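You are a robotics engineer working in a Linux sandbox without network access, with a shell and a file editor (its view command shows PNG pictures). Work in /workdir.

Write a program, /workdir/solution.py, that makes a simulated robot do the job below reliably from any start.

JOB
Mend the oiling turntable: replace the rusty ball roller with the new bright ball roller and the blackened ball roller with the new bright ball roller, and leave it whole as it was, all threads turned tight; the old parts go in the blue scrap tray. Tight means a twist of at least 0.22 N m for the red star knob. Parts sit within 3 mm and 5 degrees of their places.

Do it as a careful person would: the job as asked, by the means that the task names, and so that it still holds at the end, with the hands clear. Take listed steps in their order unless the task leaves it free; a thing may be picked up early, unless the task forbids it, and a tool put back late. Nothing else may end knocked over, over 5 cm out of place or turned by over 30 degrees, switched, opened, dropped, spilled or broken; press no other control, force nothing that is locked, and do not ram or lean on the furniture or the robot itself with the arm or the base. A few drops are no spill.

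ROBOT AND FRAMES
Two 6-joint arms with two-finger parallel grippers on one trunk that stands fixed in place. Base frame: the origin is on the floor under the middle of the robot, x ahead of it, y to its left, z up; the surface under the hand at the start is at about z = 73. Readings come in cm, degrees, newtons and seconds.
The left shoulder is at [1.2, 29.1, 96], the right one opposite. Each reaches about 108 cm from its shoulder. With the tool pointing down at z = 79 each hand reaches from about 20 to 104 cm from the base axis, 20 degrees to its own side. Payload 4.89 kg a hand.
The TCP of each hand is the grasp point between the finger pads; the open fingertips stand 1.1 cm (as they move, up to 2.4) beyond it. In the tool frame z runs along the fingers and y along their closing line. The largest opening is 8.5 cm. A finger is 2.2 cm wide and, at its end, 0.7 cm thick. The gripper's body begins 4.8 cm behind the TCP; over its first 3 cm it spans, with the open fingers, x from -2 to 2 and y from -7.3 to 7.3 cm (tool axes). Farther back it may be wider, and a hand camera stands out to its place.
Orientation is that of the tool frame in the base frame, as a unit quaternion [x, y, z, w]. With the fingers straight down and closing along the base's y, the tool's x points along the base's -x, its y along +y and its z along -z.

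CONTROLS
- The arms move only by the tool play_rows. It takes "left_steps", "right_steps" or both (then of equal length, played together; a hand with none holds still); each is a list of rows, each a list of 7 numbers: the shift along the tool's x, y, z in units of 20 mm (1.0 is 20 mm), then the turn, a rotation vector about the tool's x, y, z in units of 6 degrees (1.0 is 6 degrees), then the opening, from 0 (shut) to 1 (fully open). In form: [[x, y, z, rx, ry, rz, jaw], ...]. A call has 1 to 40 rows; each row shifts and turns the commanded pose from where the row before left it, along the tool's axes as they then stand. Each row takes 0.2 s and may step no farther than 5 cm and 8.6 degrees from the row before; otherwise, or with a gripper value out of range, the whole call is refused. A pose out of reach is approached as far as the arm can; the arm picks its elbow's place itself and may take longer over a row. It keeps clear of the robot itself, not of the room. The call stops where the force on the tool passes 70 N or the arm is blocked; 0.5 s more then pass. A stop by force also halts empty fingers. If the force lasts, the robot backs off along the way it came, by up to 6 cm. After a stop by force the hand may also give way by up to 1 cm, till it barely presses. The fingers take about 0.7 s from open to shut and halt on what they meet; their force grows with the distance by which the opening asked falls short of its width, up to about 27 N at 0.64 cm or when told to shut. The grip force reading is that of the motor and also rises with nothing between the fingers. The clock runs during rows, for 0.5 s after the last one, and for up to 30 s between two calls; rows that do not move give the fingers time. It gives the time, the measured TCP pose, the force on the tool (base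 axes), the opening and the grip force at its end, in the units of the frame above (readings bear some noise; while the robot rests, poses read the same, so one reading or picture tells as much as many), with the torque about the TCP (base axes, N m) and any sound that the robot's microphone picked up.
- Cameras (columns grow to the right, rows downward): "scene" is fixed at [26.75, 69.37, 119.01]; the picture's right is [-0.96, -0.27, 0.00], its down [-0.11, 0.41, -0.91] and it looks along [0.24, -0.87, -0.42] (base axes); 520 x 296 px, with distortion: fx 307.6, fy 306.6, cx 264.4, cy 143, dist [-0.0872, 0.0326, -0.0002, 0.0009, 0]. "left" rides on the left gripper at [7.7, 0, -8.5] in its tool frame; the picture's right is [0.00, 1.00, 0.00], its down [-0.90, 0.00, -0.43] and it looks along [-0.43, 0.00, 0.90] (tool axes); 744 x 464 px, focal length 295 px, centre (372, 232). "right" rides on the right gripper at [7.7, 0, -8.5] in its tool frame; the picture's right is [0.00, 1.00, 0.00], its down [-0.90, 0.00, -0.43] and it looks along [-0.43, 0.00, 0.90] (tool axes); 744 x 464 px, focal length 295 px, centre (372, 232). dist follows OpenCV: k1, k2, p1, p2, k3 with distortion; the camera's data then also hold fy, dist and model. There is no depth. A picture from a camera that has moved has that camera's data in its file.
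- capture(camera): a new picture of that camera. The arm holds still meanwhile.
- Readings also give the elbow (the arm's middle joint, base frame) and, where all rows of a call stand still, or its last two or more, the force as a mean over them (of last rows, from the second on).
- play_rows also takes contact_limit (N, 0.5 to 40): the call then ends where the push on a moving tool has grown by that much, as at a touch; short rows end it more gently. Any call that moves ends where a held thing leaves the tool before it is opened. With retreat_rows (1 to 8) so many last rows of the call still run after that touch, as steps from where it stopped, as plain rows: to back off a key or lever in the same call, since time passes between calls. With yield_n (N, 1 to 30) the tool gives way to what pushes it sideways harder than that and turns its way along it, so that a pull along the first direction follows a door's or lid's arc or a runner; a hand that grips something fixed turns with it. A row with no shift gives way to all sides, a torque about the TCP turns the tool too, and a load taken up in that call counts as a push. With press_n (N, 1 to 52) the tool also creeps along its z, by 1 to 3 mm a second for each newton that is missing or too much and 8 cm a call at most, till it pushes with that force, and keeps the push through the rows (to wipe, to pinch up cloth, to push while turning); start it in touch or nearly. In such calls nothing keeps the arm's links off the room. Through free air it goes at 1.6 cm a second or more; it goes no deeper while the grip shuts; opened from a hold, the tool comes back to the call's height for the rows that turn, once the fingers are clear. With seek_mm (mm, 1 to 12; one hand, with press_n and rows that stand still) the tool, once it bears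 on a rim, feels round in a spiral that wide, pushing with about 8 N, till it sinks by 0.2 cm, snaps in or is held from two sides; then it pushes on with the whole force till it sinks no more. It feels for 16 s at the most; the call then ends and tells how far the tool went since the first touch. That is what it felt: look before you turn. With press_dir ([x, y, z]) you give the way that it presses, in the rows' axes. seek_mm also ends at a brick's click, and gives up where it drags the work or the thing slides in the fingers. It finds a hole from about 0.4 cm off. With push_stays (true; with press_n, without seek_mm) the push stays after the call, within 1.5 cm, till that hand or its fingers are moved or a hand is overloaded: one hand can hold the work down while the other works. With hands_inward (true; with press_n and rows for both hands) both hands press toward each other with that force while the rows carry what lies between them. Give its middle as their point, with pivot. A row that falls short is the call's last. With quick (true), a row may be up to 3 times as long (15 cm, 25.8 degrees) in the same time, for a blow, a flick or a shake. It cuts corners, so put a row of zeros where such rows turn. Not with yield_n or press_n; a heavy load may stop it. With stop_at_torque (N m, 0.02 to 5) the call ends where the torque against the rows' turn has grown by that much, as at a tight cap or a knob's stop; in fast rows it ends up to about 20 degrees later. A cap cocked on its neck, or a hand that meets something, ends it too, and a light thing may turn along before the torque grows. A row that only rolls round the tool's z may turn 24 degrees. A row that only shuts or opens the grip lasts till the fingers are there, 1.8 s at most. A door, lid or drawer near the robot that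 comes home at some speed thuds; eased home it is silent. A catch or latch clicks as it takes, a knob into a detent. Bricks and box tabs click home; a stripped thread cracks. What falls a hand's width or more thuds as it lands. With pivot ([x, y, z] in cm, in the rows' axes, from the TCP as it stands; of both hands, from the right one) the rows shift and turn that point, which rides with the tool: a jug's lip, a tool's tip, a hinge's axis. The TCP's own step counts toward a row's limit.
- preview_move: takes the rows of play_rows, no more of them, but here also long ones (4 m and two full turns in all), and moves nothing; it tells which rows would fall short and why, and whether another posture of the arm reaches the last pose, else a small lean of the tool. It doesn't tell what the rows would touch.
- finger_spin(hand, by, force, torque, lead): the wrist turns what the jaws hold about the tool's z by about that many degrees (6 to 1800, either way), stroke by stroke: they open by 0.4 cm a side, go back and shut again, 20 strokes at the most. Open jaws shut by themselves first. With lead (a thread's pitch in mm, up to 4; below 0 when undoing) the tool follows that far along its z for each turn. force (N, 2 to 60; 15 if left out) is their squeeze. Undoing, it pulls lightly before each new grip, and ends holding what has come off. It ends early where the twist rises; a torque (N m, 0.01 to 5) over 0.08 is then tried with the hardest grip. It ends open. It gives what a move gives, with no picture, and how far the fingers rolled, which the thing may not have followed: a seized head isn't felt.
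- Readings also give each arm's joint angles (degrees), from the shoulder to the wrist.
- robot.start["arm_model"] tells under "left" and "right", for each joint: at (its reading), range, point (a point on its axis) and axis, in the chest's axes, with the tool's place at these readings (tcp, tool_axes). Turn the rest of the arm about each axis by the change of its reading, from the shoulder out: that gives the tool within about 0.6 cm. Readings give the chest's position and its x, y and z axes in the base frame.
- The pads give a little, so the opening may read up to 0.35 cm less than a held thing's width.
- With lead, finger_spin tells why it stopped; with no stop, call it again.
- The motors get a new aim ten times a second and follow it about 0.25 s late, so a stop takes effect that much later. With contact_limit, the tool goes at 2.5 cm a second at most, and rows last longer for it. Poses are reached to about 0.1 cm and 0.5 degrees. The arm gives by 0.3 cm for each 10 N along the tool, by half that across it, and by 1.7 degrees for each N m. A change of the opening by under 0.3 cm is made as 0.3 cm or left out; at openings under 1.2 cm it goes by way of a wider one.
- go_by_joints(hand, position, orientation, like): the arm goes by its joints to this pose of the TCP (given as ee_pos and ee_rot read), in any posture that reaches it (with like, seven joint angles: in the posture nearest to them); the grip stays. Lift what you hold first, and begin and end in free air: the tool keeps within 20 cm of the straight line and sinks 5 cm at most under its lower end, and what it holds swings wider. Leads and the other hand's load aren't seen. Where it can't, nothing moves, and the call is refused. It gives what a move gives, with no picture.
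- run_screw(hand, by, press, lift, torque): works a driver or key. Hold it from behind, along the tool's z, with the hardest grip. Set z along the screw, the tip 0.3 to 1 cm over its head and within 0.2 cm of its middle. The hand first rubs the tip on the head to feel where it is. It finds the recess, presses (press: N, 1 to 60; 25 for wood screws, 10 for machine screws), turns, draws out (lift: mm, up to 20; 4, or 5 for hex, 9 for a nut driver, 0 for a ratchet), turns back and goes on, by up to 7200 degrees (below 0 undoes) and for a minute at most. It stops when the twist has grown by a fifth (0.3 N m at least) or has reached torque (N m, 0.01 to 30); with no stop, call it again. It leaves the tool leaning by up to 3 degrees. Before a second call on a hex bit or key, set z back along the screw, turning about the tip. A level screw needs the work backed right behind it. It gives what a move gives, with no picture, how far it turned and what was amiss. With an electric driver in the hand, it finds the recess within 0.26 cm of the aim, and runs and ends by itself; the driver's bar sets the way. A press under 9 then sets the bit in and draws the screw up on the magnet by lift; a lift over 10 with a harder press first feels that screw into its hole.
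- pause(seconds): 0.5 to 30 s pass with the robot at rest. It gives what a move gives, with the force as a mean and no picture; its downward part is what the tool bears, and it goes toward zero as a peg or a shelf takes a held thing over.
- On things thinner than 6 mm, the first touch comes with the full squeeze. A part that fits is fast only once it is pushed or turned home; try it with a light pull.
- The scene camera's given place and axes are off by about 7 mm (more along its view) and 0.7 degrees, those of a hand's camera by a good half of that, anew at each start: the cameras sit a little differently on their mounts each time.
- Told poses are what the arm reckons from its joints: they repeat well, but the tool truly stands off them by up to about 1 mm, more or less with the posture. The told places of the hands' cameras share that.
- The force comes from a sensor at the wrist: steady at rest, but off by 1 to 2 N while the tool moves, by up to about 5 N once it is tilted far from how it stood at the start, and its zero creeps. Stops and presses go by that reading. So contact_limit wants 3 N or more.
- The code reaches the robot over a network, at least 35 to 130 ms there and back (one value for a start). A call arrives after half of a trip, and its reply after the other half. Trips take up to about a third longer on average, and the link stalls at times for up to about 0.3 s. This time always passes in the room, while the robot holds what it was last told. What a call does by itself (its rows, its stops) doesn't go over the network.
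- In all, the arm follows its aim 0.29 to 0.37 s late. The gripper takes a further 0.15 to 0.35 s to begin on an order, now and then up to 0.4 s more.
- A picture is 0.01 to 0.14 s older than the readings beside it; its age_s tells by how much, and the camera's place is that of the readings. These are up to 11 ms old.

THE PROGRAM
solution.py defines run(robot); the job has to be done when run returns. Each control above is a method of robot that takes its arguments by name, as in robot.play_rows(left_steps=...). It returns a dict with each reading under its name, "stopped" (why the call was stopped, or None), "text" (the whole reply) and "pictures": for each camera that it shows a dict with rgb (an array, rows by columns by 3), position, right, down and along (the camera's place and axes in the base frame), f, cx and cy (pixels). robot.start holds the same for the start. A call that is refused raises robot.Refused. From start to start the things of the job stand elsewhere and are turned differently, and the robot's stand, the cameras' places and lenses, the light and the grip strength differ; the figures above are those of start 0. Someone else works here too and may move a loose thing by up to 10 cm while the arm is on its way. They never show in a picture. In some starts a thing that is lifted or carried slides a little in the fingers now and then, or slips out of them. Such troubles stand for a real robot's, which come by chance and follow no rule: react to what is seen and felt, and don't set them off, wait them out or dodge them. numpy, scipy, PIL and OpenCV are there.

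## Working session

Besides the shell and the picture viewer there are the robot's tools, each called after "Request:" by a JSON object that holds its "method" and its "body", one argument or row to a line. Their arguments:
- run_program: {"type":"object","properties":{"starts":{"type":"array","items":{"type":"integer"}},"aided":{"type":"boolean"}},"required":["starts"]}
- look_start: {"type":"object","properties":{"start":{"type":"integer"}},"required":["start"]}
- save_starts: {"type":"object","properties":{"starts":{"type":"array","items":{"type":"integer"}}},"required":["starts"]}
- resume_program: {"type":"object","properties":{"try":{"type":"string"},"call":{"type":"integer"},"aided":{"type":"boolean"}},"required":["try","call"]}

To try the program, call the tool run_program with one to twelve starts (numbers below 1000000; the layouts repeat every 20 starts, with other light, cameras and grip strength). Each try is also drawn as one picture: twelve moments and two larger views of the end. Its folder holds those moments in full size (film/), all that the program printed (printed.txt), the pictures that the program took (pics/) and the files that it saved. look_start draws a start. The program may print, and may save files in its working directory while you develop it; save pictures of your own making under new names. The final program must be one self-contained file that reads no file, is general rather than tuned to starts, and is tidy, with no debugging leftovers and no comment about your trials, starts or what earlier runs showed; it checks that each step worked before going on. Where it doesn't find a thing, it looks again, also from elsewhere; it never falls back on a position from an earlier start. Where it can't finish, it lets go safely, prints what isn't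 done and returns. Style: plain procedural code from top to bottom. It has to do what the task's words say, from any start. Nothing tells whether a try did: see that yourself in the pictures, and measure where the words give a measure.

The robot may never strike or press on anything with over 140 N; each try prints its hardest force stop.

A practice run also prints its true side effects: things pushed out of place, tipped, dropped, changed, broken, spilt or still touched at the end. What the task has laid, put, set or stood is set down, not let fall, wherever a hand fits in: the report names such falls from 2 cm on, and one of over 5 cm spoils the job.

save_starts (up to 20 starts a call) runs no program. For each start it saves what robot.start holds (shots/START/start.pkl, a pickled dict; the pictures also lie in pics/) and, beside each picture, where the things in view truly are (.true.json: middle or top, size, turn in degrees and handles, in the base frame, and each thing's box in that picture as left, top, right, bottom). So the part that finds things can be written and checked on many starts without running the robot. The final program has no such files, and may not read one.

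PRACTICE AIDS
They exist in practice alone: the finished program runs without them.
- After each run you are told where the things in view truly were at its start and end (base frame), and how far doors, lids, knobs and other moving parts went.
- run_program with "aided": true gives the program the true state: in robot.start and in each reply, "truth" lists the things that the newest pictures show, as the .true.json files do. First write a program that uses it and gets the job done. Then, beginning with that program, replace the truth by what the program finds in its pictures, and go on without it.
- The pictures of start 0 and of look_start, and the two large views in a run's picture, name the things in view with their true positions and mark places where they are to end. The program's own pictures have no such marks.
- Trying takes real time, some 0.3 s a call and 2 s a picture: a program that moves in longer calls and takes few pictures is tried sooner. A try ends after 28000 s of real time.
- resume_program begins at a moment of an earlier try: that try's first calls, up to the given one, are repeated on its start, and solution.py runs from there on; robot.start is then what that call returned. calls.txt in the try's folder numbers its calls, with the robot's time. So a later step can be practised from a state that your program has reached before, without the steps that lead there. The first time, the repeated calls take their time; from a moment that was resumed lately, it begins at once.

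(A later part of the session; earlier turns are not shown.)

Request:
{"method": "run_program", "body": {
  "starts": [50,51,52,53,54,55,56,57],
  "aided": true
}}

```text
start 50: the program ran to its end; ended at 900 s after 605 calls; force stops 0; side effects: none; picture: runs/023_start50/film.png
truly, at the start (base frame, cm): turntable base middle [55.2, -9.9, 77.6], turned -96.0 degrees; bright ball roller middle [40.5, -32.7, 74.4], turned -64.0 degrees; bright ball roller middle [38.0, -24.3, 75.0], turned -75.0 degrees; bright ball roller middle [53.8, -3.2, 75.9], turned -96.0 degrees; turntable disc middle [55.2, -9.9, 80.8], turned -96.0 degrees; brass bush middle [55.2, -9.9, 78.3], turned -96.0 degrees; wide washer middle [55.2, -9.9, 81.1], turned -96.0 degrees; red star knob middle [55.2, -9.9, 82.4], turned -96.0 degrees; turn scrap top [32.5, 12.8, 73.4], turned -94.0 degrees; wax brush middle [38.5, -39.5, 78.3], turned -90.0 degrees; red stain bottle middle [38.5, -46.7, 77.0], turned -90.0 degrees; yellow duster middle [57.0, -46.4, 75.8], its own corners [[54.4, -43.5, 73.9], [57.6, -54.3, 73.7], [56.2, -43.4, 78.1], [58.3, -37.4, 76.5]], 18% lying open; black stain bottle middle [31.0, -43.1, 77.0], turned -90.0 degrees; cork block middle [38.5, -53.9, 76.5], turned -90.0 degrees; brown wax stick middle [31.0, -50.3, 76.8], turned -90.0 degrees; spare roller holder middle [37.3, -21.6, 73.9], turned -75.0 degrees
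truly, at the end (base frame, cm): turntable base middle [55.2, -9.9, 77.6], turned -96.0 degrees; bright ball roller middle [53.8, -3.3, 75.9], turned -96.0 degrees; turntable disc middle [55.2, -10.0, 80.8], turned -96.0 degrees; wide washer middle [55.2, -10.0, 81.1], turned -107.0 degrees; red star knob middle [55.2, -9.9, 82.4], turned -53.0 degrees; rusty ball roller middle [32.6, 15.0, 74.8], turned -6.0 degrees; blackened ball roller middle [32.3, 10.7, 74.8], turned -23.0 degrees; turn scrap top [32.5, 12.8, 73.4], turned -94.0 degrees; turntable leaflet middle [78.9, -8.1, 86.3], turned -93.0 degrees; pale drawer middle [33.5, -5.0, 77.4], turned -83.0 degrees; spare roller holder middle [37.3, -21.6, 73.9], turned -75.0 degrees; blue scrap tray middle [32.5, 12.8, 74.5], turned -94.0 degrees; wax brush middle [38.5, -39.5, 78.3], turned -90.0 degrees
Trying again: the knob left the fingers.
Trying again: the washer left the fingers.
Trying again: the disc left the fingers.
Trying again: the first new roller left the fingers.
Trying again: the washer left the fingers.
Trying again: the knob left the fingers.
The turntable is mended; the knob took a twist of at least 0.30 N m.

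start 51: the program ran to its end; ended at 801 s after 578 calls; force stops 0; side effects: none; picture: runs/023_start51/film.png
truly, at the start (base frame, cm): turntable base middle [53.7, -7.4, 77.6], turned -86.0 degrees; bright ball roller middle [43.6, -26.0, 75.0], turned -92.0 degrees; bright ball roller middle [36.7, -31.5, 74.4], turned -116.0 degrees; turntable disc middle [53.7, -7.4, 80.8], turned -86.0 degrees; brass bush middle [53.7, -7.4, 78.3], turned -86.0 degrees; wide washer middle [53.7, -7.4, 81.1], turned -86.0 degrees; red star knob middle [53.7, -7.4, 82.4], turned -86.0 degrees; turn scrap top [41.0, 16.5, 73.4], turned -92.0 degrees; yellow duster middle [62.0, -46.4, 75.8], its own corners [[59.4, -43.5, 73.9], [62.6, -54.3, 73.7], [61.2, -43.5, 78.1], [63.3, -37.4, 76.5]], 18% lying open; finishing box leaflet middle [84.4, -54.5, 86.3], turned -90.0 degrees; wax brush middle [43.5, -39.5, 78.3], turned -90.0 degrees; red stain bottle middle [43.5, -46.7, 77.0], turned -90.0 degrees; finishing box middle [61.0, -55.5, 75.0], turned -90.0 degrees; cork block middle [43.5, -53.9, 76.5], turned -90.0 degrees; spare roller holder middle [43.5, -28.8, 73.9], turned -92.0 degrees; black stain bottle middle [36.0, -43.1, 77.0], turned -90.0 degrees
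truly, at the end (base frame, cm): turntable base middle [53.6, -7.4, 77.6], turned 87.0 degrees; turntable disc middle [53.5, -7.5, 80.8], turned 33.0 degrees; wide washer middle [53.6, -7.4, 81.1], turned 63.0 degrees; red star knob middle [53.6, -7.4, 82.4], turned -156.0 degrees; rusty ball roller middle [41.0, 18.9, 74.8], turned 172.0 degrees; blackened ball roller middle [40.8, 14.4, 74.8], turned 24.0 degrees; turn scrap top [41.0, 16.5, 73.4], turned -92.0 degrees; pale drawer middle [38.5, -5.0, 77.4], turned -83.0 degrees; blue scrap tray middle [41.0, 16.5, 74.5], turned -92.0 degrees; turntable leaflet middle [85.2, -9.5, 86.3], turned -98.0 degrees; spare roller holder middle [43.5, -28.8, 73.9], turned -92.0 degrees; wax brush middle [43.5, -39.5, 78.3], turned -90.0 degrees
Trying again: the knob left the fingers.
Trying again: the washer left the fingers.
Trying again: the disc left the fingers.
Trying again: the washer left the fingers.
Trying again: the knob left the fingers.
The turntable is mended; the knob took a twist of at least 0.30 N m.

start 52: the program ran to its end; ended at 250 s after 180 calls; force stops 0; side effects: turn disc is still touched; turn nut is still touched; picture: runs/023_start52/film.png
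truly, at the start (base frame, cm): turntable base middle [48.6, -13.2, 77.6], turned -86.0 degrees; bright ball roller middle [27.1, -23.4, 74.4], turned 105.0 degrees; bright ball roller middle [47.0, -19.8, 75.9], turned -86.0 degrees; bright ball roller middle [31.9, -33.6, 74.4], turned -139.0 degrees; turntable disc middle [48.6, -13.2, 80.8], turned -86.0 degrees; brass bush middle [48.6, -13.2, 78.3], turned -86.0 degrees; wide washer middle [48.6, -13.2, 81.1], turned -86.0 degrees; red star knob middle [48.6, -13.2, 82.4], turned -86.0 degrees; turntable leaflet middle [72.9, -6.3, 86.3], turned -92.0 degrees; yellow duster middle [52.0, -46.4, 75.8], its own corners [[49.4, -43.5, 73.9], [52.6, -54.3, 73.7], [51.2, -43.4, 78.1], [53.3, -37.4, 76.5]], 18% lying open; finishing box leaflet middle [74.4, -54.5, 86.3], turned -90.0 degrees; finishing box middle [51.0, -55.5, 75.0], turned -90.0 degrees; wax brush middle [33.5, -39.5, 78.3], turned -90.0 degrees; blue scrap tray middle [31.4, 9.3, 74.5], turned 105.0 degrees; red stain bottle middle [33.5, -46.7, 77.0], turned -90.0 degrees; cork block middle [33.5, -53.9, 76.5], turned -90.0 degrees
truly, at the end (base frame, cm): turntable base middle [47.9, -22.6, 77.6], turned 113.0 degrees; bright ball roller middle [27.1, -23.4, 74.4], turned 105.0 degrees; bright ball roller middle [31.9, -33.6, 74.4], turned -139.0 degrees; bright ball roller middle [44.4, -28.4, 75.9], turned 107.0 degrees; turntable disc middle [47.9, -22.7, 80.8], turned 154.0 degrees; wide washer middle [47.9, -22.6, 81.1], turned 122.0 degrees; red star knob middle [48.2, -28.6, 79.9], turned 81.0 degrees; turn scrap top [31.4, 9.3, 73.4], turned 105.0 degrees; spare roller holder middle [32.6, -23.9, 73.9], turned -81.0 degrees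; wax brush middle [33.5, -39.5, 78.3], turned -90.0 degrees; yellow duster middle [52.0, -46.4, 75.8], its own corners [[49.4, -43.5, 73.9], [52.6, -54.3, 73.7], [51.2, -43.4, 78.1], [53.3, -37.4, 76.5]], 18% lying open; red stain bottle middle [33.5, -46.7, 77.0], turned -90.0 degrees; black stain bottle middle [26.0, -43.1, 77.0], turned -90.0 degrees; cork block middle [33.5, -53.9, 76.5], turned -90.0 degrees; pale drawer middle [28.5, -5.0, 77.4], turned -83.0 degrees; brown wax stick middle [26.0, -50.3, 76.8], turned -90.0 degrees
Trying again: the knob left the fingers.
Trying again: the hand did not get where it was sent.
Trying again: the hand did not get where it was sent.
Trying again: the hand did not get where it was sent.
Trying again: the hand did not get where it was sent.
Trying again: the hand did not get where it was sent.
Trying again: the hand did not get where it was sent.
Trying again: the hand did not get where it was sent.
Trying again: the hand did not get where it was sent.
Trying again: the hand did not get where it was sent.
Trying again: the hand did not get where it was sent.
Trying again: the hand did not get where it was sent.
Stopped because the knob could not be brought to its place. Not done: take off the knob; take off the washer; take off the disc; find the worn rollers; replace the rusty roller; replace the blackened roller; put back the disc; put back the washer; screw the knob tight.
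The hand could not be cleared because the hand did not get where it was sent.

start 53: the program ran to its end; ended at 881 s after 613 calls; force stops 0; side effects: none; picture: runs/023_start53/film.png
truly, at the start (base frame, cm): turntable base middle [47.6, -7.3, 77.6], turned -97.0 degrees; bright ball roller middle [28.7, -21.7, 75.0], turned -89.0 degrees; bright ball roller middle [44.8, -13.5, 75.9], turned -97.0 degrees; bright ball roller middle [31.5, -31.3, 74.4], turned -63.0 degrees; turntable disc middle [47.6, -7.3, 80.8], turned -97.0 degrees; brass bush middle [47.6, -7.3, 78.3], turned -97.0 degrees; wide washer middle [47.6, -7.3, 81.1], turned -97.0 degrees; red star knob middle [47.6, -7.3, 82.4], turned -97.0 degrees; yellow duster middle [52.0, -46.4, 75.8], its own corners [[49.4, -43.5, 73.9], [52.6, -54.3, 73.7], [51.2, -43.4, 78.1], [53.3, -37.4, 76.5]], 18% lying open; wax brush middle [33.5, -39.5, 78.3], turned -90.0 degrees; finishing box leaflet middle [74.4, -54.5, 86.3], turned -90.0 degrees; red stain bottle middle [33.5, -46.7, 77.0], turned -90.0 degrees; turntable leaflet middle [70.8, -8.2, 86.3], turned -90.0 degrees; finishing box middle [51.0, -55.5, 75.0], turned -90.0 degrees; cork block middle [33.5, -53.9, 76.5], turned -90.0 degrees; black stain bottle middle [26.0, -43.1, 77.0], turned -90.0 degrees
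truly, at the end (base frame, cm): turntable base middle [47.4, -7.0, 77.6], turned 23.0 degrees; bright ball roller middle [50.1, -13.3, 75.9], turned -62.0 degrees; bright ball roller middle [42.3, -11.5, 75.9], turned 17.0 degrees; turntable disc middle [47.4, -7.0, 80.8], turned 23.0 degrees; brass bush middle [47.4, -7.0, 78.3], turned 27.0 degrees; wide washer middle [47.4, -7.1, 81.1], turned 71.0 degrees; red star knob middle [47.5, -7.0, 82.4], turned -115.0 degrees; rusty ball roller middle [27.1, 12.2, 74.8], turned 17.0 degrees; blackened ball roller middle [27.0, 7.7, 74.8], turned 20.0 degrees; turn scrap top [27.1, 10.0, 73.4], turned -92.0 degrees; turntable leaflet middle [70.8, -8.2, 86.3], turned -90.0 degrees; pale drawer middle [28.5, -5.0, 77.4], turned -83.0 degrees; blue scrap tray middle [27.1, 10.0, 74.5], turned -92.0 degrees; spare roller holder middle [28.7, -24.5, 73.9], turned -89.0 degrees
Trying again: the knob left the fingers.
Trying again: the washer left the fingers.
Trying again: the disc left the fingers.
Trying again: the washer left the fingers.
Trying again: the knob left the fingers.
The turntable is mended; the knob took a twist of at least 0.30 N m.

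start 54: the program ran to its end; ended at 852 s after 588 calls; force stops 0; side effects: none; picture: runs/023_start54/film.png
truly, at the start (base frame, cm): turntable base middle [43.3, -5.2, 77.6], turned -88.0 degrees; bright ball roller middle [26.7, -27.8, 75.0], turned -78.0 degrees; bright ball roller middle [41.4, -11.7, 75.9], turned -88.0 degrees; bright ball roller middle [36.1, -24.6, 74.4], turned -70.0 degrees; turntable disc middle [43.3, -5.2, 80.8], turned -88.0 degrees; wide washer middle [43.3, -5.2, 81.1], turned -88.0 degrees; red star knob middle [43.3, -5.2, 82.4], turned -88.0 degrees; turn scrap top [36.1, 18.9, 73.4], turned -73.0 degrees; turntable leaflet middle [66.0, -4.0, 86.3], turned -89.0 degrees; blue scrap tray middle [36.1, 18.9, 74.5], turned -73.0 degrees; wax brush middle [33.5, -39.5, 78.3], turned -90.0 degrees; yellow duster middle [52.0, -46.4, 75.8], its own corners [[49.4, -43.5, 73.9], [52.6, -54.3, 73.7], [51.2, -43.5, 78.1], [53.3, -37.4, 76.5]], 18% lying open; pale drawer middle [28.5, -5.0, 77.4], turned -83.0 degrees; spare roller holder middle [27.3, -30.6, 73.9], turned -78.0 degrees; red stain bottle middle [33.5, -46.7, 77.0], turned -90.0 degrees
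truly, at the end (base frame, cm): turntable base middle [43.4, -5.2, 77.6], turned -88.0 degrees; bright ball roller middle [41.4, -11.7, 75.9], turned -88.0 degrees; turntable disc middle [43.4, -5.2, 80.8], turned -89.0 degrees; wide washer middle [43.4, -5.2, 81.1], turned -83.0 degrees; red star knob middle [43.4, -5.2, 82.4], turned -63.0 degrees; rusty ball roller middle [35.4, 21.1, 74.8], turned 12.0 degrees; blackened ball roller middle [36.7, 16.8, 74.8], turned -158.0 degrees; turn scrap top [36.1, 18.9, 73.4], turned -73.0 degrees; turntable leaflet middle [66.0, -4.0, 86.3], turned -89.0 degrees; pale drawer middle [28.5, -5.0, 77.4], turned -83.0 degrees; blue scrap tray middle [36.1, 18.9, 74.5], turned -73.0 degrees; spare roller holder middle [27.4, -30.6, 73.9], turned -78.0 degrees
Trying again: the knob left the fingers.
Trying again: the washer left the fingers.
Trying again: the disc left the fingers.
Trying again: the disc left the fingers.
Trying again: the washer left the fingers.
Trying again: the knob left the fingers.
The turntable is mended; the knob took a twist of at least 0.30 N m.

start 55: the program ran to its end; ended at 773 s after 547 calls; force stops 0; side effects: none; picture: runs/023_start55/film.png
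truly, at the start (base frame, cm): turntable base middle [52.0, -7.6, 77.6], turned -87.0 degrees; bright ball roller middle [41.3, -26.1, 74.4], turned 31.0 degrees; bright ball roller middle [40.2, -33.4, 74.4], turned 91.0 degrees; turntable disc middle [52.0, -7.6, 80.8], turned -87.0 degrees; wide washer middle [52.0, -7.6, 81.1], turned -87.0 degrees; red star knob middle [52.0, -7.6, 82.4], turned -87.0 degrees; turn scrap top [39.4, 16.9, 73.4], turned -90.0 degrees; folded green t-shirt middle [71.9, 48.6, 75.9], turned -89.0 degrees; turntable leaflet middle [76.4, -8.2, 86.3], turned -83.0 degrees; wax brush middle [38.5, -39.5, 78.3], turned -90.0 degrees; yellow duster middle [57.0, -46.4, 75.8], its own corners [[54.4, -43.5, 73.9], [57.6, -54.3, 73.7], [56.2, -43.5, 78.1], [58.3, -37.4, 76.5]], 18% lying open; folded green t-shirt middle [73.6, 49.1, 73.9], turned -91.0 degrees; blue scrap tray middle [39.4, 16.9, 74.5], turned -90.0 degrees; red stain bottle middle [38.5, -46.7, 77.0], turned -90.0 degrees; spare roller holder middle [33.6, -26.5, 73.9], turned -82.0 degrees; finishing box leaflet middle [79.4, -54.5, 86.3], turned -90.0 degrees
truly, at the end (base frame, cm): turntable base middle [51.9, -7.8, 77.6], turned 26.0 degrees; turntable disc middle [51.8, -7.8, 80.8], turned 33.0 degrees; wide washer middle [51.9, -7.8, 81.1], turned 0.0 degrees; red star knob middle [51.9, -7.8, 82.4], turned 140.0 degrees; rusty ball roller middle [39.6, 19.1, 74.8], turned -46.0 degrees; blackened ball roller middle [39.4, 14.6, 74.8], turned 86.0 degrees; turn scrap top [39.4, 16.9, 73.4], turned -90.0 degrees; turntable leaflet middle [76.4, -8.2, 86.3], turned -83.0 degrees; pale drawer middle [33.5, -5.0, 77.4], turned -83.0 degrees; blue scrap tray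 middle [39.4, 16.9, 74.5], turned -90.0 degrees; spare roller holder middle [33.6, -26.5, 73.9], turned -82.0 degrees; wax brush middle [38.5, -39.5, 78.3], turned -90.0 degrees
Trying again: the knob left the fingers.
Trying again: the washer left the fingers.
Trying again: the disc left the fingers.
Trying again: the washer left the fingers.
Trying again: the knob left the fingers.
The turntable is mended; the knob took a twist of at least 0.30 N m.

start 56: the program ran to its end; ended at 872 s after 575 calls; force stops 0; side effects: none; picture: runs/023_start56/film.png
truly, at the start (base frame, cm): turntable base middle [50.1, -17.2, 77.6], turned -91.0 degrees; bright ball roller middle [27.2, -20.1, 74.4], turned 32.0 degrees; bright ball roller middle [26.6, -28.2, 74.4], turned 116.0 degrees; turntable disc middle [50.1, -17.2, 80.8], turned -91.0 degrees; brass bush middle [50.1, -17.2, 78.3], turned -91.0 degrees; wide washer middle [50.1, -17.2, 81.1], turned -91.0 degrees; red star knob middle [50.1, -17.2, 82.4], turned -91.0 degrees; turn scrap top [39.7, 7.4, 73.4], turned 1.0 degrees; yellow duster middle [52.0, -46.4, 75.8], its own corners [[49.4, -43.5, 73.9], [52.6, -54.3, 73.7], [51.2, -43.4, 78.1], [53.3, -37.4, 76.5]], 18% lying open; wax brush middle [33.5, -39.5, 78.3], turned -90.0 degrees; turntable leaflet middle [75.7, -4.5, 86.3], turned -94.0 degrees; red stain bottle middle [33.5, -46.7, 77.0], turned -90.0 degrees; blue scrap tray middle [39.7, 7.4, 74.5], turned 1.0 degrees; finishing box leaflet middle [74.4, -54.5, 86.3], turned -90.0 degrees; cork block middle [33.5, -53.9, 76.5], turned -90.0 degrees; finishing box middle [51.0, -55.5, 75.0], turned -90.0 degrees
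truly, at the end (base frame, cm): turntable base middle [50.2, -17.2, 77.6], turned 20.0 degrees; turntable disc middle [50.2, -17.2, 80.8], turned 29.0 degrees; wide washer middle [50.1, -17.2, 81.1], turned 20.0 degrees; red star knob middle [50.2, -17.2, 82.4], turned 134.0 degrees; rusty ball roller middle [37.3, 7.6, 74.8], turned 36.0 degrees; blackened ball roller middle [41.8, 7.5, 74.8], turned -32.0 degrees; turn scrap top [39.7, 7.4, 73.4], turned 1.0 degrees; turntable leaflet middle [75.7, -4.5, 86.3], turned -94.0 degrees; pale drawer middle [28.5, -5.0, 77.4], turned -83.0 degrees; blue scrap tray middle [39.7, 7.4, 74.5], turned 1.0 degrees; spare roller holder middle [34.1, -28.9, 73.9], turned -95.0 degrees; wax brush middle [33.5, -39.5, 78.3], turned -90.0 degrees; yellow duster middle [52.0, -46.4, 75.8], its own corners [[49.4, -43.5, 73.9], [52.6, -54.3, 73.7], [51.2, -43.4, 78.1], [53.3, -37.4, 76.5]], 18% lying open
Trying again: the knob left the fingers.
Trying again: the washer left the fingers.
Trying again: the disc left the fingers.
Trying again: the washer left the fingers.
Trying again: the knob left the fingers.
The turntable is mended; the knob took a twist of at least 0.30 N m.

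start 57: the program ran to its end; ended at 844 s after 570 calls; force stops 0; side effects: none; picture: runs/023_start57/film.png
truly, at the start (base frame, cm): turntable base middle [52.4, -8.7, 77.6], turned -94.0 degrees; bright ball roller middle [33.6, -24.4, 75.0], turned -76.0 degrees; bright ball roller middle [49.9, -15.0, 75.9], turned -94.0 degrees; bright ball roller middle [41.4, -25.4, 74.4], turned -132.0 degrees; turntable disc middle [52.4, -8.7, 80.8], turned -94.0 degrees; brass bush middle [52.4, -8.7, 78.3], turned -94.0 degrees; wide washer middle [52.4, -8.7, 81.1], turned -94.0 degrees; red star knob middle [52.4, -8.7, 82.4], turned -94.0 degrees; turn scrap top [40.0, 12.9, 73.4], turned -95.0 degrees; turntable leaflet middle [75.4, -7.8, 86.3], turned -87.0 degrees; wax brush middle [38.5, -39.5, 78.3], turned -90.0 degrees; yellow duster middle [57.0, -46.4, 75.8], its own corners [[54.4, -43.5, 73.9], [57.6, -54.3, 73.7], [56.2, -43.5, 78.1], [58.3, -37.4, 76.5]], 18% lying open; spare roller holder middle [34.3, -27.1, 73.9], turned -76.0 degrees; blue scrap tray middle [40.0, 12.9, 74.5], turned -95.0 degrees; red stain bottle middle [38.5, -46.7, 77.0], turned -90.0 degrees; folded green t-shirt middle [71.9, 48.6, 75.9], turned -89.0 degrees
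truly, at the end (base frame, cm): turntable base middle [52.3, -8.7, 77.6], turned 35.0 degrees; bright ball roller middle [48.2, -14.1, 75.9], turned 31.0 degrees; turntable disc middle [52.2, -8.7, 80.8], turned 24.0 degrees; wide washer middle [52.2, -8.7, 81.1], turned 36.0 degrees; red star knob middle [52.3, -8.7, 82.4], turned 166.0 degrees; rusty ball roller middle [40.0, 15.1, 74.8], turned 121.0 degrees; blackened ball roller middle [39.7, 10.7, 74.8], turned 71.0 degrees; turn scrap top [40.0, 12.9, 73.4], turned -95.0 degrees; turntable leaflet middle [75.4, -7.8, 86.3], turned -87.0 degrees; pale drawer middle [33.5, -5.0, 77.4], turned -83.0 degrees; blue scrap tray middle [40.0, 12.9, 74.5], turned -95.0 degrees; spare roller holder middle [34.3, -27.2, 73.9], turned -76.0 degrees; wax brush middle [38.5, -39.5, 78.3], turned -90.0 degrees
Trying again: the knob left the fingers.
Trying again: the washer left the fingers.
Trying again: the disc left the fingers.
Trying again: the washer left the fingers.
Trying again: the knob left the fingers.
The turntable is mended; the knob took a twist of at least 0.30 N m.
```

```bash
cd /workdir && for s in 55 52; do echo == $s; grep -vE "measure|spot|pocket|attitude|tray" runs/023_start$s/log.txt | sed -E 's/stopped in row/S/' | cut -c1-200 | sed -n 5,62p; done
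```

```text
== 55
  51.1 #44 ===== take off the knob real 88
  60.3 #49 FOUND knob [51.92 -7.59  8.34]  T [52.0, -7.6, 82.4] y-87.0 t0
  70.2 #55 closed knob p [51.95 -7.55 11.02] F [1.3, 3.9, 1.1] Tz -0.02 gap 3.88 gf 33.0 J7 -165.1 
  72.4 #56 broke p [51.97 -7.51 11.02] F [0.2, 5.3, 7.2] Tz -0.05 gap 3.84 gf 30.9 J7 -117.3 
  75.4 #57 undone p [52.   -7.57 11.12] F [-0.8, 2.7, 6.8] Tz -0.05 gap 3.84 gf 31.7 J7 165.2 
  77.8 #58 pull 0.0 p [52.   -7.57 11.12] F [0.3, 0.9, -0.7] Tz -0.02 gap 3.84 gf 31.2 J7 165.2 S 8 (left hand): the force on the tool changed by as much
  85.3 #63 closed knob p [51.98 -7.55 11.06] F [1.4, 3.7, 0.7] Tz -0.02 gap 3.91 gf 32.7 J7 -164.8 
  88.8 #64 undone p [51.98 -7.56 11.18] F [-0.7, 1.6, 0.1] Tz -0.05 gap 3.91 gf 32.7 J7 165.0 
  89.7 #65 pull 0.0 p [51.98 -7.56 11.18] F [-0.5, 0.9, 0.2] Tz -0.01 gap 3.91 gf 31.9 J7 164.9 S 2 (left hand): the force on the tool changed by as much
  97.1 #70 closed knob p [51.99 -7.59 11.24] F [0.6, 3.2, 3.5] Tz -0.01 gap 3.95 gf 32.6 J7 -164.8 
 100.5 #71 undone p [51.98 -7.57 11.35] F [0.6, 3.2, 0.7] Tz -0.06 gap 3.95 gf 32.5 J7 164.8 
 102.0 #72 pull 0.0 p [51.98 -7.58 11.35] F [-0.5, 0.7, 0.2] Tz -0.04 gap 3.95 gf 32.5 J7 164.8 S 4 (left hand): the force on the tool changed by as much
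 109.5 #77 closed knob p [51.94 -7.52 11.33] F [0.1, 0.6, 0.4] Tz -0.02 gap 3.99 gf 32.7 J7 -165.0 
 112.9 #78 undone p [51.94 -7.54 11.44] F [0.2, 2.1, 1.3] Tz -0.05 gap 3.99 gf 33.0 J7 165.2 
 114.2 #79 pull 0.0 p [51.94 -7.54 11.44] F [-0.8, -0.4, -0.2] Tz 0.02 gap 3.99 gf 32.2 J7 165.0 S 4 (left hand): the force on the tool changed by as much
 121.3 #84 closed knob p [51.93 -7.56 11.46] F [-0.1, -0.7, 0.0] Tz -0.01 gap 3.95 gf 33.1 J7 -164.9 
 124.8 #85 undone p [51.97 -7.53 11.59] F [1.0, 2.6, 1.2] Tz -0.05 gap 3.95 gf 33.2 J7 164.9 
 126.2 #86 pull 0.0 p [51.97 -7.53 11.59] F [-0.8, 0.2, 0.2] Tz 0.01 gap 3.95 gf 32.9 J7 164.9 S 4 (left hand): the force on the tool changed by as much
 133.7 #91 closed knob p [51.94 -7.58 11.49] F [-0.2, 0.5, 1.2] Tz -0.02 gap 3.88 gf 32.9 J7 -164.8 
 137.9 #92 undone p [51.96 -7.56 11.63] F [0.3, 0.1, 0.0] Tz 0.01 gap 3.88 gf 32.9 J7 164.9 
 139.2 #93 pull -0.01 p [51.96 -7.56 11.62] F [-0.4, 0.8, -0.2] Tz 0.0 gap 3.88 gf 32.5 J7 164.8 S 4 (left hand): the force on the tool changed by as much
 148.5 #99 closed knob p [51.9  -7.56 11.74] F [1.2, 2.9, 0.7] Tz -0.03 gap 3.8 gf 33.3 J7 -165.3 
 151.9 #100 undone p [51.94 -7.58 11.78] F [1.4, 2.7, -0.6] Tz -0.02 gap 3.8 gf 32.7 J7 165.4 
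 156.2 #101 pull 1.27 p [51.89 -7.56 13.05] F [-0.5, 0.4, 0.5] Tz -0.01 gap 3.8 gf 32.6 J7 165.1 
 156.2 #102 HOLD knob score 0.9 fixed [0.07 0.02 0.  ] 0.88 loose [ 0.32  0.   -0.25] 3.26 0.92 offset [ 0.1  -0.01  2.65] T [ 0.01 -0.03  2.68] t0 
 156.2 #102 DROPPING knob 3.19 p [51.89 -7.56 13.05] F [-0.5, 0.4, 0.5] Tz -0.01 gap 3.8 gf 32.6 J7 165.1 
 159.9 #104 MISHAP the knob left the fingers p [51.85 -7.54 20.24] F [0.5, 0.0, 0.1] Tz -0.02 gap 0.0 gf 26.7 J7 165.3 
 173.1 #118 FOUND knob [51.93 -7.6   9.04]  T [52.0, -7.6, 83.1] y55.0 t0
 182.4 #124 closed knob p [51.98 -7.56 11.71] F [1.7, 3.9, 0.0] Tz 0.0 gap 3.84 gf 32.9 J7 -164.6 
 184.7 #125 broke p [51.89 -7.64 11.36] F [-0.2, 1.4, 6.0] Tz -0.78 gap 3.84 gf 32.4 J7 -118.2 
 188.3 #126 undone p [51.86 -7.62 11.28] F [-0.2, 0.2, 1.4] Tz -0.01 gap 3.84 gf 30.6 J7 166.6 
 192.6 #127 pull 1.23 p [51.87 -7.63 12.51] F [0.1, 0.8, -0.6] Tz -0.02 gap 3.84 gf 31.1 J7 166.7 
 192.6 #128 HOLD knob score 0.87 fixed [-0.33  0.14 -0.  ] 0.55 loose [ 0.98 -0.05 -0.98] 4.06 0.92 offset [-0.33  0.08  2.65] T [0.2  0.01 2.01] t1 
 194.3 #130 carried knob p [51.88 -7.62 12.86] F [-0.6, 0.1, -0.6] Tz -0.01 gap 3.84 gf 30.5 J7 165.0 
 200.1 #133 carried knob p [ 51.92 -24.84  14.97] F [-0.2, 0.9, -0.1] Tz -0.01 gap 3.84 gf 30.7 J7 45.8 
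 201.0 #136 HOLD knob score 0.92 fixed [-0.01 -0.04 -0.  ] 0.62 loose [ 1.02 -0.06 -1.  ] 4.72 0.92 offset [-0.33  0.04  2.65] T [0.16 0.04 2.  ] t0 
 208.4 #138 set down knob -0.35 p [ 51.69 -24.79   2.3 ] F [-0.1, 0.3, 1.2] Tz -0.01 gap 3.84 gf 30.8 J7 45.7 S 10 (left hand): the force on the tool changed by as muc
 209.7 #139 let go knob [ 52.02 -24.77  -0.35] p [ 51.69 -24.79   2.3 ] F [0.2, 0.3, 0.7] Tz 0.0 gap 5.32 gf 0.0 J7 45.7 
 214.2 #144 FOUND knob [ 51.42 -24.89  -0.01]  T [51.5, -24.8, 74.0] y36.0 t0
 214.2 #144 ===== take off the washer real 379
 217.2 #148 FOUND washer [51.89 -7.83  7.89]  T [51.9, -7.8, 81.1] y26.0 t0
 224.7 #155 closed washer p [51.95 -7.77 10.05] F [-0.5, 0.3, 1.2] Tz -0.01 gap 3.38 gf 33.0 J7 45.7 
 224.7 #156 HOLD washer score 0.59 fixed [-0.08  0.06  0.  ] 0.66 loose [-0.01 -0.    0.02] 0.78 0.69 offset [-0.05  0.03  2.16] T [ 0.02 -0.02  2.03] t0 
 224.7 #156 DROPPING washer 1.76 p [51.95 -7.77 10.05] F [-0.5, 0.3, 1.2] Tz -0.01 gap 3.38 gf 33.0 J7 45.7 
 228.3 #158 MISHAP the washer left the fingers p [51.94 -7.76 15.87] F [-0.4, 0.0, 0.8] Tz -0.02 gap 0.0 gf 26.8 J7 45.6 
 240.2 #171 FOUND washer [51.86 -7.89  7.87]  T [51.9, -7.9, 81.1] y25.0 t0
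 247.7 #178 closed washer p [51.9  -7.86 10.15] F [0.3, 1.8, 2.3] Tz -0.01 gap 3.23 gf 32.7 J7 55.8 
 247.7 #179 HOLD washer score 0.59 fixed [-0.15 -0.02 -0.  ] 0.59 loose [-0.05  0.02  0.05] 0.34 0.62 offset [-0.11 -0.01  2.27] T [-0.05 -0.03  2.13] t0 
 249.9 #181 carried washer p [51.9  -7.86 12.49] F [-0.2, 0.5, 0.4] Tz -0.03 gap 3.23 gf 32.6 J7 55.9 
 253.9 #183 carried washer p [ 60.76 -22.79  14.51] F [-0.6, 0.9, -0.1] Tz -0.02 gap 3.23 gf 32.5 J7 41.0 
 254.8 #186 HOLD washer score 0.68 fixed [ 0.02 -0.01 -0.  ] 0.66 loose [ 0.05 -0.   -0.06] -1.4 0.74 offset [-0.09 -0.02  2.27] T [-0.06  0.    2.18] t0 
 262.0 #188 set down washer 0.07 p [ 60.68 -22.79   2.35] F [-0.1, 1.0, 1.6] Tz -0.02 gap 3.23 gf 32.7 J7 40.7 S 9 (left hand): the force on the tool changed by as much
 263.3 #189 let go washer [ 60.76 -22.81   0.07] p [ 60.69 -22.79   2.34] F [-0.1, 0.6, 0.7] Tz -0.03 gap 4.75 gf 0.0 J7 40.7 
 267.8 #194 FOUND washer [ 60.64 -22.84  -0.07]  T [60.7, -22.8, 73.2] y0.0 t0
 267.8 #194 ===== take off the disc real 465
 270.8 #198 FOUND disc [51.93 -7.79  4.26]  T [52.0, -7.7, 80.8] y20.0 t0
 279.3 #205 closed disc p [51.87 -7.8   7.75] F [0.6, 0.3, 1.5] Tz -0.02 gap 4.14 gf 33.1 J7 55.9 
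 279.3 #206 HOLD disc score 0.4 fixed [-0.   -0.02 -0.  ] 0.32 loose [-0.01  0.02 -0.07] -0.16 0.62 offset [-0.08 -0.01  3.49] T [-0.15 -0.02  3.43] t0 
== 52
  54.9 #44 ===== take off the knob real 107
  64.9 #49 FOUND knob [ 48.5  -13.2    8.33]  T [48.6, -13.2, 82.4] y-86.0 t0
  75.0 #55 closed knob p [ 48.57 -13.15  10.96] F [-0.9, -0.4, 0.4] Tz 0.01 gap 3.97 gf 42.3 J7 -165.3 
  77.4 #56 broke p [ 48.59 -13.19  10.98] F [-1.7, 0.9, 6.7] Tz -0.04 gap 3.97 gf 42.5 J7 -117.5 
  80.5 #57 undone p [ 48.57 -13.16  11.08] F [-1.3, 0.7, 6.9] Tz -0.04 gap 3.97 gf 42.8 J7 164.9 
  82.9 #58 pull 0.0 p [ 48.57 -13.16  11.08] F [-0.3, -0.3, -0.7] Tz 0.01 gap 3.97 gf 42.6 J7 165.0 S 9 (left hand): the force on the tool changed by as much
  91.0 #63 closed knob p [ 48.52 -13.13  11.09] F [1.0, 2.6, 0.6] Tz 0.0 gap 4.0 gf 42.4 J7 -164.6 
  94.5 #64 undone p [ 48.53 -13.11  11.22] F [0.8, 2.2, 0.5] Tz -0.04 gap 4.0 gf 42.5 J7 164.6 
  96.0 #65 pull 0.0 p [ 48.53 -13.11  11.22] F [0.3, 0.2, 0.1] Tz -0.02 gap 4.0 gf 42.3 J7 164.8 S 4 (left hand): the force on the tool changed by as much
 104.2 #70 closed knob p [ 48.52 -13.11  11.18] F [-0.4, 0.0, 0.2] Tz 0.0 gap 3.97 gf 43.3 J7 -165.3 
 107.7 #71 undone p [ 48.52 -13.13  11.29] F [-0.1, 2.1, 0.7] Tz -0.04 gap 3.97 gf 42.7 J7 165.2 
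 109.2 #72 pull 0.0 p [ 48.52 -13.13  11.29] F [-0.5, -0.4, 0.1] Tz -0.01 gap 3.97 gf 42.8 J7 165.4 S 4 (left hand): the force on the tool changed by as much
 117.4 #77 closed knob p [ 48.59 -13.19  11.34] F [0.3, 0.6, 0.4] Tz 0.0 gap 3.92 gf 43.2 J7 -164.6 
 121.0 #78 undone p [ 48.6  -13.19  11.46] F [-0.3, -0.8, 0.0] Tz -0.02 gap 3.92 gf 42.5 J7 164.7 
 122.5 #79 pull 0.0 p [ 48.6  -13.19  11.46] F [-0.5, -0.2, -0.7] Tz -0.02 gap 3.92 gf 42.7 J7 164.7 S 5 (left hand): the force on the tool changed by as much
 130.1 #84 closed knob p [ 48.5  -13.12  11.39] F [-0.6, -0.8, 0.3] Tz 0.02 gap 3.8 gf 43.3 J7 -165.1 
 133.7 #85 undone p [ 48.54 -13.1   11.51] F [1.0, 2.1, 0.7] Tz -0.01 gap 3.8 gf 42.7 J7 165.2 
 135.0 #86 pull 0.0 p [ 48.54 -13.09  11.51] F [0.1, 0.0, -0.3] Tz 0.02 gap 3.8 gf 43.2 J7 165.4 S 4 (left hand): the force on the tool changed by as much
 143.3 #91 closed knob p [ 48.51 -13.13  11.54] F [-0.6, -0.5, 0.4] Tz 0.0 gap 3.89 gf 42.2 J7 -165.5 
 147.0 #92 undone p [ 48.53 -13.11  11.64] F [1.6, 2.1, 0.6] Tz -0.03 gap 3.89 gf 42.0 J7 165.4 
 148.4 #93 pull 0.0 p [ 48.53 -13.11  11.64] F [0.3, 0.0, 0.0] Tz 0.02 gap 3.89 gf 42.1 J7 165.5 S 4 (left hand): the force on the tool changed by as much
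 156.3 #98 closed knob p [ 48.54 -13.15  11.67] F [-0.5, -0.1, 0.5] Tz 0.0 gap 3.97 gf 42.4 J7 -164.7 
 159.8 #99 undone p [ 48.53 -13.15  11.75] F [-0.1, -0.5, 0.6] Tz 0.0 gap 3.97 gf 42.9 J7 164.9 
 164.2 #100 pull 1.28 p [ 48.53 -13.16  13.03] F [-0.3, -0.7, -0.5] Tz 0.01 gap 3.97 gf 42.3 J7 164.9 
 164.2 #101 HOLD knob score 0.91 fixed [ 0.01 -0.02 -0.  ] 0.92 loose [ 0.2  0.  -0.2] 1.26 0.95 offset [-0.01  0.    2.65] T [ 0.03 -0.08  2.58] t0 
 164.2 #101 DROPPING knob 3.05 p [ 48.53 -13.16  13.03] F [-0.3, -0.7, -0.5] Tz 0.01 gap 3.97 gf 42.3 J7 164.9 
 168.3 #103 MISHAP the knob left the fingers p [ 48.48 -13.11  20.11] F [-0.2, -0.7, 0.2] Tz 0.0 gap 0.0 gf 34.2 J7 164.8 
 182.3 #117 FOUND knob [ 48.48 -13.19   9.11]  T [48.6, -13.2, 83.1] y60.0 t0
 191.6 #123 closed knob p [ 48.58 -13.15  11.77] F [-0.5, -0.2, 0.8] Tz 0.01 gap 3.97 gf 42.7 J7 -165.2 
 194.1 #124 broke p [ 48.64 -13.16  11.46] F [-0.3, 3.7, 7.0] Tz -0.29 gap 3.97 gf 43.0 J7 -117.6 
 197.2 #125 undone p [ 48.57 -13.18  11.02] F [0.6, -0.9, -3.7] Tz -0.1 gap 3.83 gf 43.0 J7 165.3 
 201.6 #126 pull 1.51 p [ 48.6  -13.15  12.53] F [-0.4, -0.3, -0.5] Tz 0.01 gap 3.83 gf 43.2 J7 165.5 
 201.6 #127 HOLD knob score 0.83 fixed [-1.06 -0.1  -0.  ] 0.5 loose [ 0.77  0.04 -0.84] 0.76 1.0 offset [-1.05 -0.05  2.65] T [-0.3  -0.14  1.91] t0 
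 203.6 #129 carried knob p [ 48.59 -13.17  12.87] F [0.2, 0.1, 0.1] Tz -0.01 gap 3.83 gf 43.1 J7 165.0 
 208.3 #131 carried knob p [ 43.48 -29.14  12.89] F [-0.5, 0.0, 0.0] Tz 0.02 gap 3.83 gf 42.9 J7 52.2 
 210.8 #135 HOLD knob score 0.95 fixed [0.01 0.01 0.  ] 0.45 loose [ 1.04  0.04 -1.34] -2.32 0.98 offset [-1.03 -0.04  2.65] T [-0.52  0.13  1.89] t0 
 214.1 #136 SHORT [ 43.12 -28.29   4.65] clock: 214.1 | left_ee_pos: [43.1, -28.3, 80.81] | left_ee_rot: [0.502, 0.865, 0.002, 0.0] | left_force: [-0.9, 0.0, 1.6] | left_torque: [0.03, -0.07, 0.0] | l
 214.1 #136 MISHAP the hand did not get where it was sent p [ 43.1  -28.3    7.84] F [-0.9, 0.0, 1.6] Tz 0.0 gap 3.83 gf 42.4 J7 -7.7 S 13 (left hand): the force on the tool changed by as muc
 215.7 #137 carried knob p [ 48.39 -28.97   7.84] F [-5.0, 5.1, 1.0] Tz 0.17 gap 3.83 gf 42.3 J7 -9.6 
 217.8 #140 SHORT [ 47.92 -28.29   4.65] clock: 217.8 | left_ee_pos: [47.96, -28.44, 80.81] | left_ee_rot: [0.503, 0.864, -0.002, 0.003] | left_force: [-0.3, -0.6, 1.3] | left_torque: [0.07, -0.05, 0.
 217.8 #140 MISHAP the hand did not get where it was sent p [ 47.96 -28.44   7.84] F [-0.3, -0.6, 1.3] Tz 0.02 gap 3.83 gf 43.0 J7 -10.6 S 3 (left hand): the force on the tool changed by as much
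 218.8 #141 carried knob p [ 48.25 -29.01   7.84] F [-4.2, 5.6, 0.6] Tz 0.18 gap 3.83 gf 42.9 J7 -9.7 
 220.9 #144 SHORT [ 47.92 -28.29   4.65] clock: 220.9 | left_ee_pos: [48.08, -28.51, 80.81] | left_ee_rot: [0.501, 0.866, 0.0, 0.004] | left_force: [-0.4, -0.6, 1.3] | left_torque: [0.08, -0.02, 0.0] 
 220.9 #144 MISHAP the hand did not get where it was sent p [ 48.08 -28.51   7.84] F [-0.4, -0.6, 1.3] Tz 0.0 gap 3.83 gf 42.3 J7 -10.3 S 2 (left hand): the force on the tool changed by as much
 221.9 #145 carried knob p [ 48.31 -29.02   7.87] F [-3.6, 5.5, 0.8] Tz 0.17 gap 3.83 gf 43.2 J7 -9.9 
 224.1 #148 SHORT [ 47.92 -28.29   4.65] clock: 224.1 | left_ee_pos: [47.99, -28.44, 80.8] | left_ee_rot: [0.503, 0.864, -0.002, 0.001] | left_force: [-0.7, -0.5, 0.9] | left_torque: [0.06, -0.14, 0.0
 224.1 #148 MISHAP the hand did not get where it was sent p [ 47.99 -28.44   7.83] F [-0.7, -0.5, 0.9] Tz 0.01 gap 3.83 gf 43.0 J7 -10.6 S 3 (left hand): the force on the tool changed by as much
 225.1 #149 carried knob p [ 48.27 -29.01   7.82] F [-3.6, 5.0, 0.5] Tz 0.16 gap 3.83 gf 42.5 J7 -9.7 
 227.4 #152 SHORT [ 47.92 -28.29   4.65] clock: 227.4 | left_ee_pos: [48.04, -28.49, 80.8] | left_ee_rot: [0.501, 0.866, -0.001, 0.001] | left_force: [-0.4, -0.5, 0.9] | left_torque: [0.07, -0.05, 0.0
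 227.4 #152 MISHAP the hand did not get where it was sent p [ 48.04 -28.49   7.83] F [-0.4, -0.5, 0.9] Tz 0.0 gap 3.83 gf 43.0 J7 -10.3 S 3 (left hand): the force on the tool changed by as much
 228.4 #153 carried knob p [ 48.27 -29.04   7.83] F [-3.4, 4.7, 0.3] Tz 0.15 gap 3.83 gf 42.5 J7 -9.9 
 230.6 #156 SHORT [ 47.92 -28.29   4.65] clock: 230.6 | left_ee_pos: [48.07, -28.38, 80.81] | left_ee_rot: [0.502, 0.865, -0.002, 0.002] | left_force: [-0.4, -1.0, 1.8] | left_torque: [0.15, -0.07, 0.
 230.6 #156 MISHAP the hand did not get where it was sent p [ 48.07 -28.38   7.84] F [-0.4, -1.0, 1.8] Tz 0.01 gap 3.83 gf 42.5 J7 -10.7 S 3 (left hand): the force on the tool changed by as much
 231.6 #157 carried knob p [ 48.28 -29.02   7.82] F [-4.9, 6.4, 0.9] Tz 0.19 gap 3.83 gf 43.0 J7 -10.0 
 233.8 #160 SHORT [ 47.92 -28.29   4.65] clock: 233.8 | left_ee_pos: [48.02, -28.52, 80.8] | left_ee_rot: [0.5, 0.866, -0.001, 0.002] | left_force: [-0.5, -0.6, 1.8] | left_torque: [0.12, -0.05, 0.01]
 233.8 #160 MISHAP the hand did not get where it was sent p [ 48.02 -28.52   7.83] F [-0.5, -0.6, 1.8] Tz 0.01 gap 3.83 gf 42.6 J7 -10.1 S 3 (left hand): the force on the tool changed by as much
 234.7 #161 carried knob p [ 48.34 -29.06   7.87] F [-3.2, 3.7, 0.6] Tz 0.13 gap 3.83 gf 42.7 J7 -9.9 
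 236.9 #164 SHORT [ 47.92 -28.29   4.65] clock: 236.9 | left_ee_pos: [48.0, -28.44, 80.79] | left_ee_rot: [0.501, 0.865, 0.001, -0.001] | left_force: [-0.4, -0.6, 1.8] | left_torque: [0.1, -0.06, 0.02
```

```bash
cd /workdir && for s in 50 51 53 54 56 57; do echo == $s; awk '/DROPPING/{print $3,$4,$5} /MISHAP/{print "  ",$0; m=1} /FOUND/{if(m){print "     ",$0; m=0}} /broke/{print "      broke", $13,$14}' runs/023_start$s/log.txt | sed -E 's/ p \[.*//' | cut -c1-130; done; diff <(grep -A2 "'disc': dict" src_v1/a_head.py) <(grep -A2 "'disc': dict" src/a_head.py)
```

```text
== 50
      broke -0.04 gap
DROPPING knob 2.92
    163.0 #103 MISHAP the knob left the fingers
       176.8 #117 FOUND knob [55.18 -9.92  8.89]  T [55.2, -9.9, 82.9] y61.0 t0
      broke -0.03 gap
DROPPING washer 2.82
    258.5 #170 MISHAP the washer left the fingers
       271.0 #183 FOUND washer [55.21 -9.87  7.86]  T [55.2, -9.8, 81.1] y-99.0 t0
DROPPING disc 1.37
    319.1 #221 MISHAP the disc left the fingers
       332.9 #236 FOUND disc [55.19 -9.92  4.26]  T [55.2, -9.9, 80.8] y-96.0 t0
    432.4 #312 MISHAP the first new roller left the fingers
       445.0 #324 FOUND first new roller [48.24 -9.72  1.94] [-0.24 -0.41  0.88] T [48.2, -9.6, 76.6] y-54.0 t29
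DROPPING washer 2.72
    662.0 #477 MISHAP the washer left the fingers
       668.2 #483 FOUND washer [65.88 19.56 -0.07]  T [65.9, 19.6, 73.2] y-107.0 t0
DROPPING knob 2.88
    720.6 #520 MISHAP the knob left the fingers
       726.5 #526 FOUND knob [ 55.23 -27.35  -0.03]  T [55.2, -27.3, 74.0] y-157.0 t0
== 51
      broke -0.03 gap
DROPPING knob 1.77
    158.3 #103 MISHAP the knob left the fingers
       170.9 #117 FOUND knob [53.67 -7.36  9.08]  T [53.7, -7.4, 83.1] y51.0 t0
      broke -0.75 gap
DROPPING washer 2.71
    225.7 #157 MISHAP the washer left the fingers
       237.8 #170 FOUND washer [53.67 -7.51  7.89]  T [53.7, -7.6, 81.1] y90.0 t0
DROPPING disc 3.39
    284.9 #210 MISHAP the disc left the fingers
       296.5 #224 FOUND disc [53.58 -7.32  4.27]  T [53.6, -7.4, 80.8] y81.0 t0
DROPPING washer 3.03
    564.1 #440 MISHAP the washer left the fingers
       571.1 #447 FOUND washer [ 37.82 -15.42  -0.13]  T [37.8, -15.5, 73.2] y112.0 t0
DROPPING knob 2.24
    626.5 #489 MISHAP the knob left the fingers
       632.4 #495 FOUND knob [ 53.5  -24.77  -0.04]  T [53.5, -24.8, 74.0] y97.0 t0
== 53
      broke -0.04 gap
DROPPING knob 3.72
    223.5 #149 MISHAP the knob left the fingers
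       237.3 #163 FOUND knob [47.6  -7.33  9.12]  T [47.6, -7.3, 83.1] y60.0 t0
      broke -0.34 gap
DROPPING washer 3.67
    296.6 #204 MISHAP the washer left the fingers
       310.4 #218 FOUND washer [47.48 -7.06  7.88]  T [47.5, -7.1, 81.1] y19.0 t0
DROPPING disc 2.24
    358.5 #258 MISHAP the disc left the fingers
       372.5 #273 FOUND disc [47.42 -6.99  4.29]  T [47.4, -7.0, 80.8] y15.0 t0
DROPPING washer 1.94
    633.3 #470 MISHAP the washer left the fingers
       639.4 #476 FOUND washer [ 48.78 -24.77  -0.11]  T [48.8, -24.8, 73.2] y71.0 t0
DROPPING knob 2.01
    705.3 #526 MISHAP the knob left the fingers
       712.5 #533 FOUND knob [ 39.38 -23.2   -0.04]  T [39.4, -23.2, 74.0] y113.0 t0
== 54
      broke -0.03 gap
DROPPING knob 3.98
    159.2 #103 MISHAP the knob left the fingers
       172.5 #117 FOUND knob [43.35 -5.2   8.85]  T [43.3, -5.2, 82.9] y55.0 t0
      broke -0.05 gap
DROPPING washer 1.41
    250.5 #169 MISHAP the washer left the fingers
       262.8 #182 FOUND washer [43.36 -5.14  7.9 ]  T [43.3, -5.1, 81.1] y-87.0 t0
DROPPING disc 1.86
    308.9 #221 MISHAP the disc left the fingers
       321.1 #235 FOUND disc [43.34 -5.21  4.27]  T [43.3, -5.2, 80.8] y-89.0 t0
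    364.2 #267 MISHAP the disc left the fingers
       370.2 #273 FOUND disc [ 46.64 -24.54  -0.1 ]  T [46.6, -24.5, 76.5] y-84.0 t0
DROPPING washer 1.21
    604.2 #452 MISHAP the washer left the fingers
       611.4 #459 FOUND washer [28.01  6.05 -0.16]  T [28.0, 6.1, 73.2] y-154.0 t0
DROPPING knob 3.22
    670.9 #503 MISHAP the knob left the fingers
       676.7 #509 FOUND knob [ 30.89 -17.28  -0.06]  T [30.8, -17.3, 74.0] y-166.0 t0
== 56
      broke Tz -0.03
DROPPING knob 1.61
    169.5 #103 MISHAP the knob left the fingers
       184.1 #117 FOUND knob [ 50.15 -17.11   9.11]  T [50.1, -17.2, 83.1] y43.0 t0
      broke Tz -0.59
DROPPING washer 3.94
    245.8 #158 MISHAP the washer left the fingers
       258.5 #171 FOUND washer [ 50.25 -17.19   7.91]  T [50.2, -17.2, 81.1] y19.0 t0
DROPPING disc 1.72
    308.0 #210 MISHAP the disc left the fingers
       321.8 #224 FOUND disc [ 50.24 -17.16   4.26]  T [50.2, -17.2, 80.8] y10.0 t0
DROPPING washer 1.88
    606.4 #427 MISHAP the washer left the fingers
       614.9 #434 FOUND washer [38.53 -4.68 -0.1 ]  T [38.5, -4.7, 73.2] y-120.0 t0
DROPPING knob 1.43
    683.5 #484 MISHAP the knob left the fingers
       690.0 #490 FOUND knob [54.68  0.92 -0.07]  T [54.7, 0.9, 74.0] y36.0 t0
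== 57
      broke -0.04 gap
DROPPING knob 2.83
    163.8 #103 MISHAP the knob left the fingers
       177.9 #117 FOUND knob [52.35 -8.72  9.08]  T [52.4, -8.7, 83.1] y59.0 t0
      broke -0.62 gap
DROPPING washer 2.07
    236.9 #156 MISHAP the washer left the fingers
       249.4 #169 FOUND washer [52.32 -8.62  7.91]  T [52.4, -8.6, 81.1] y39.0 t0
DROPPING disc 3.28
    298.8 #209 MISHAP the disc left the fingers
       312.9 #224 FOUND disc [52.21 -8.68  4.29]  T [52.3, -8.6, 80.8] y31.0 t0
DROPPING washer 3.84
    587.0 #426 MISHAP the washer left the fingers
       594.4 #433 FOUND washer [ 36.6  -14.48  -0.06]  T [36.7, -14.4, 73.2] y106.0 t0
DROPPING knob 1.3
    648.4 #472 MISHAP the knob left the fingers
       654.7 #478 FOUND knob [ 51.71 -26.09  -0.03]  T [51.7, -26.1, 74.0] y64.0 t0
```

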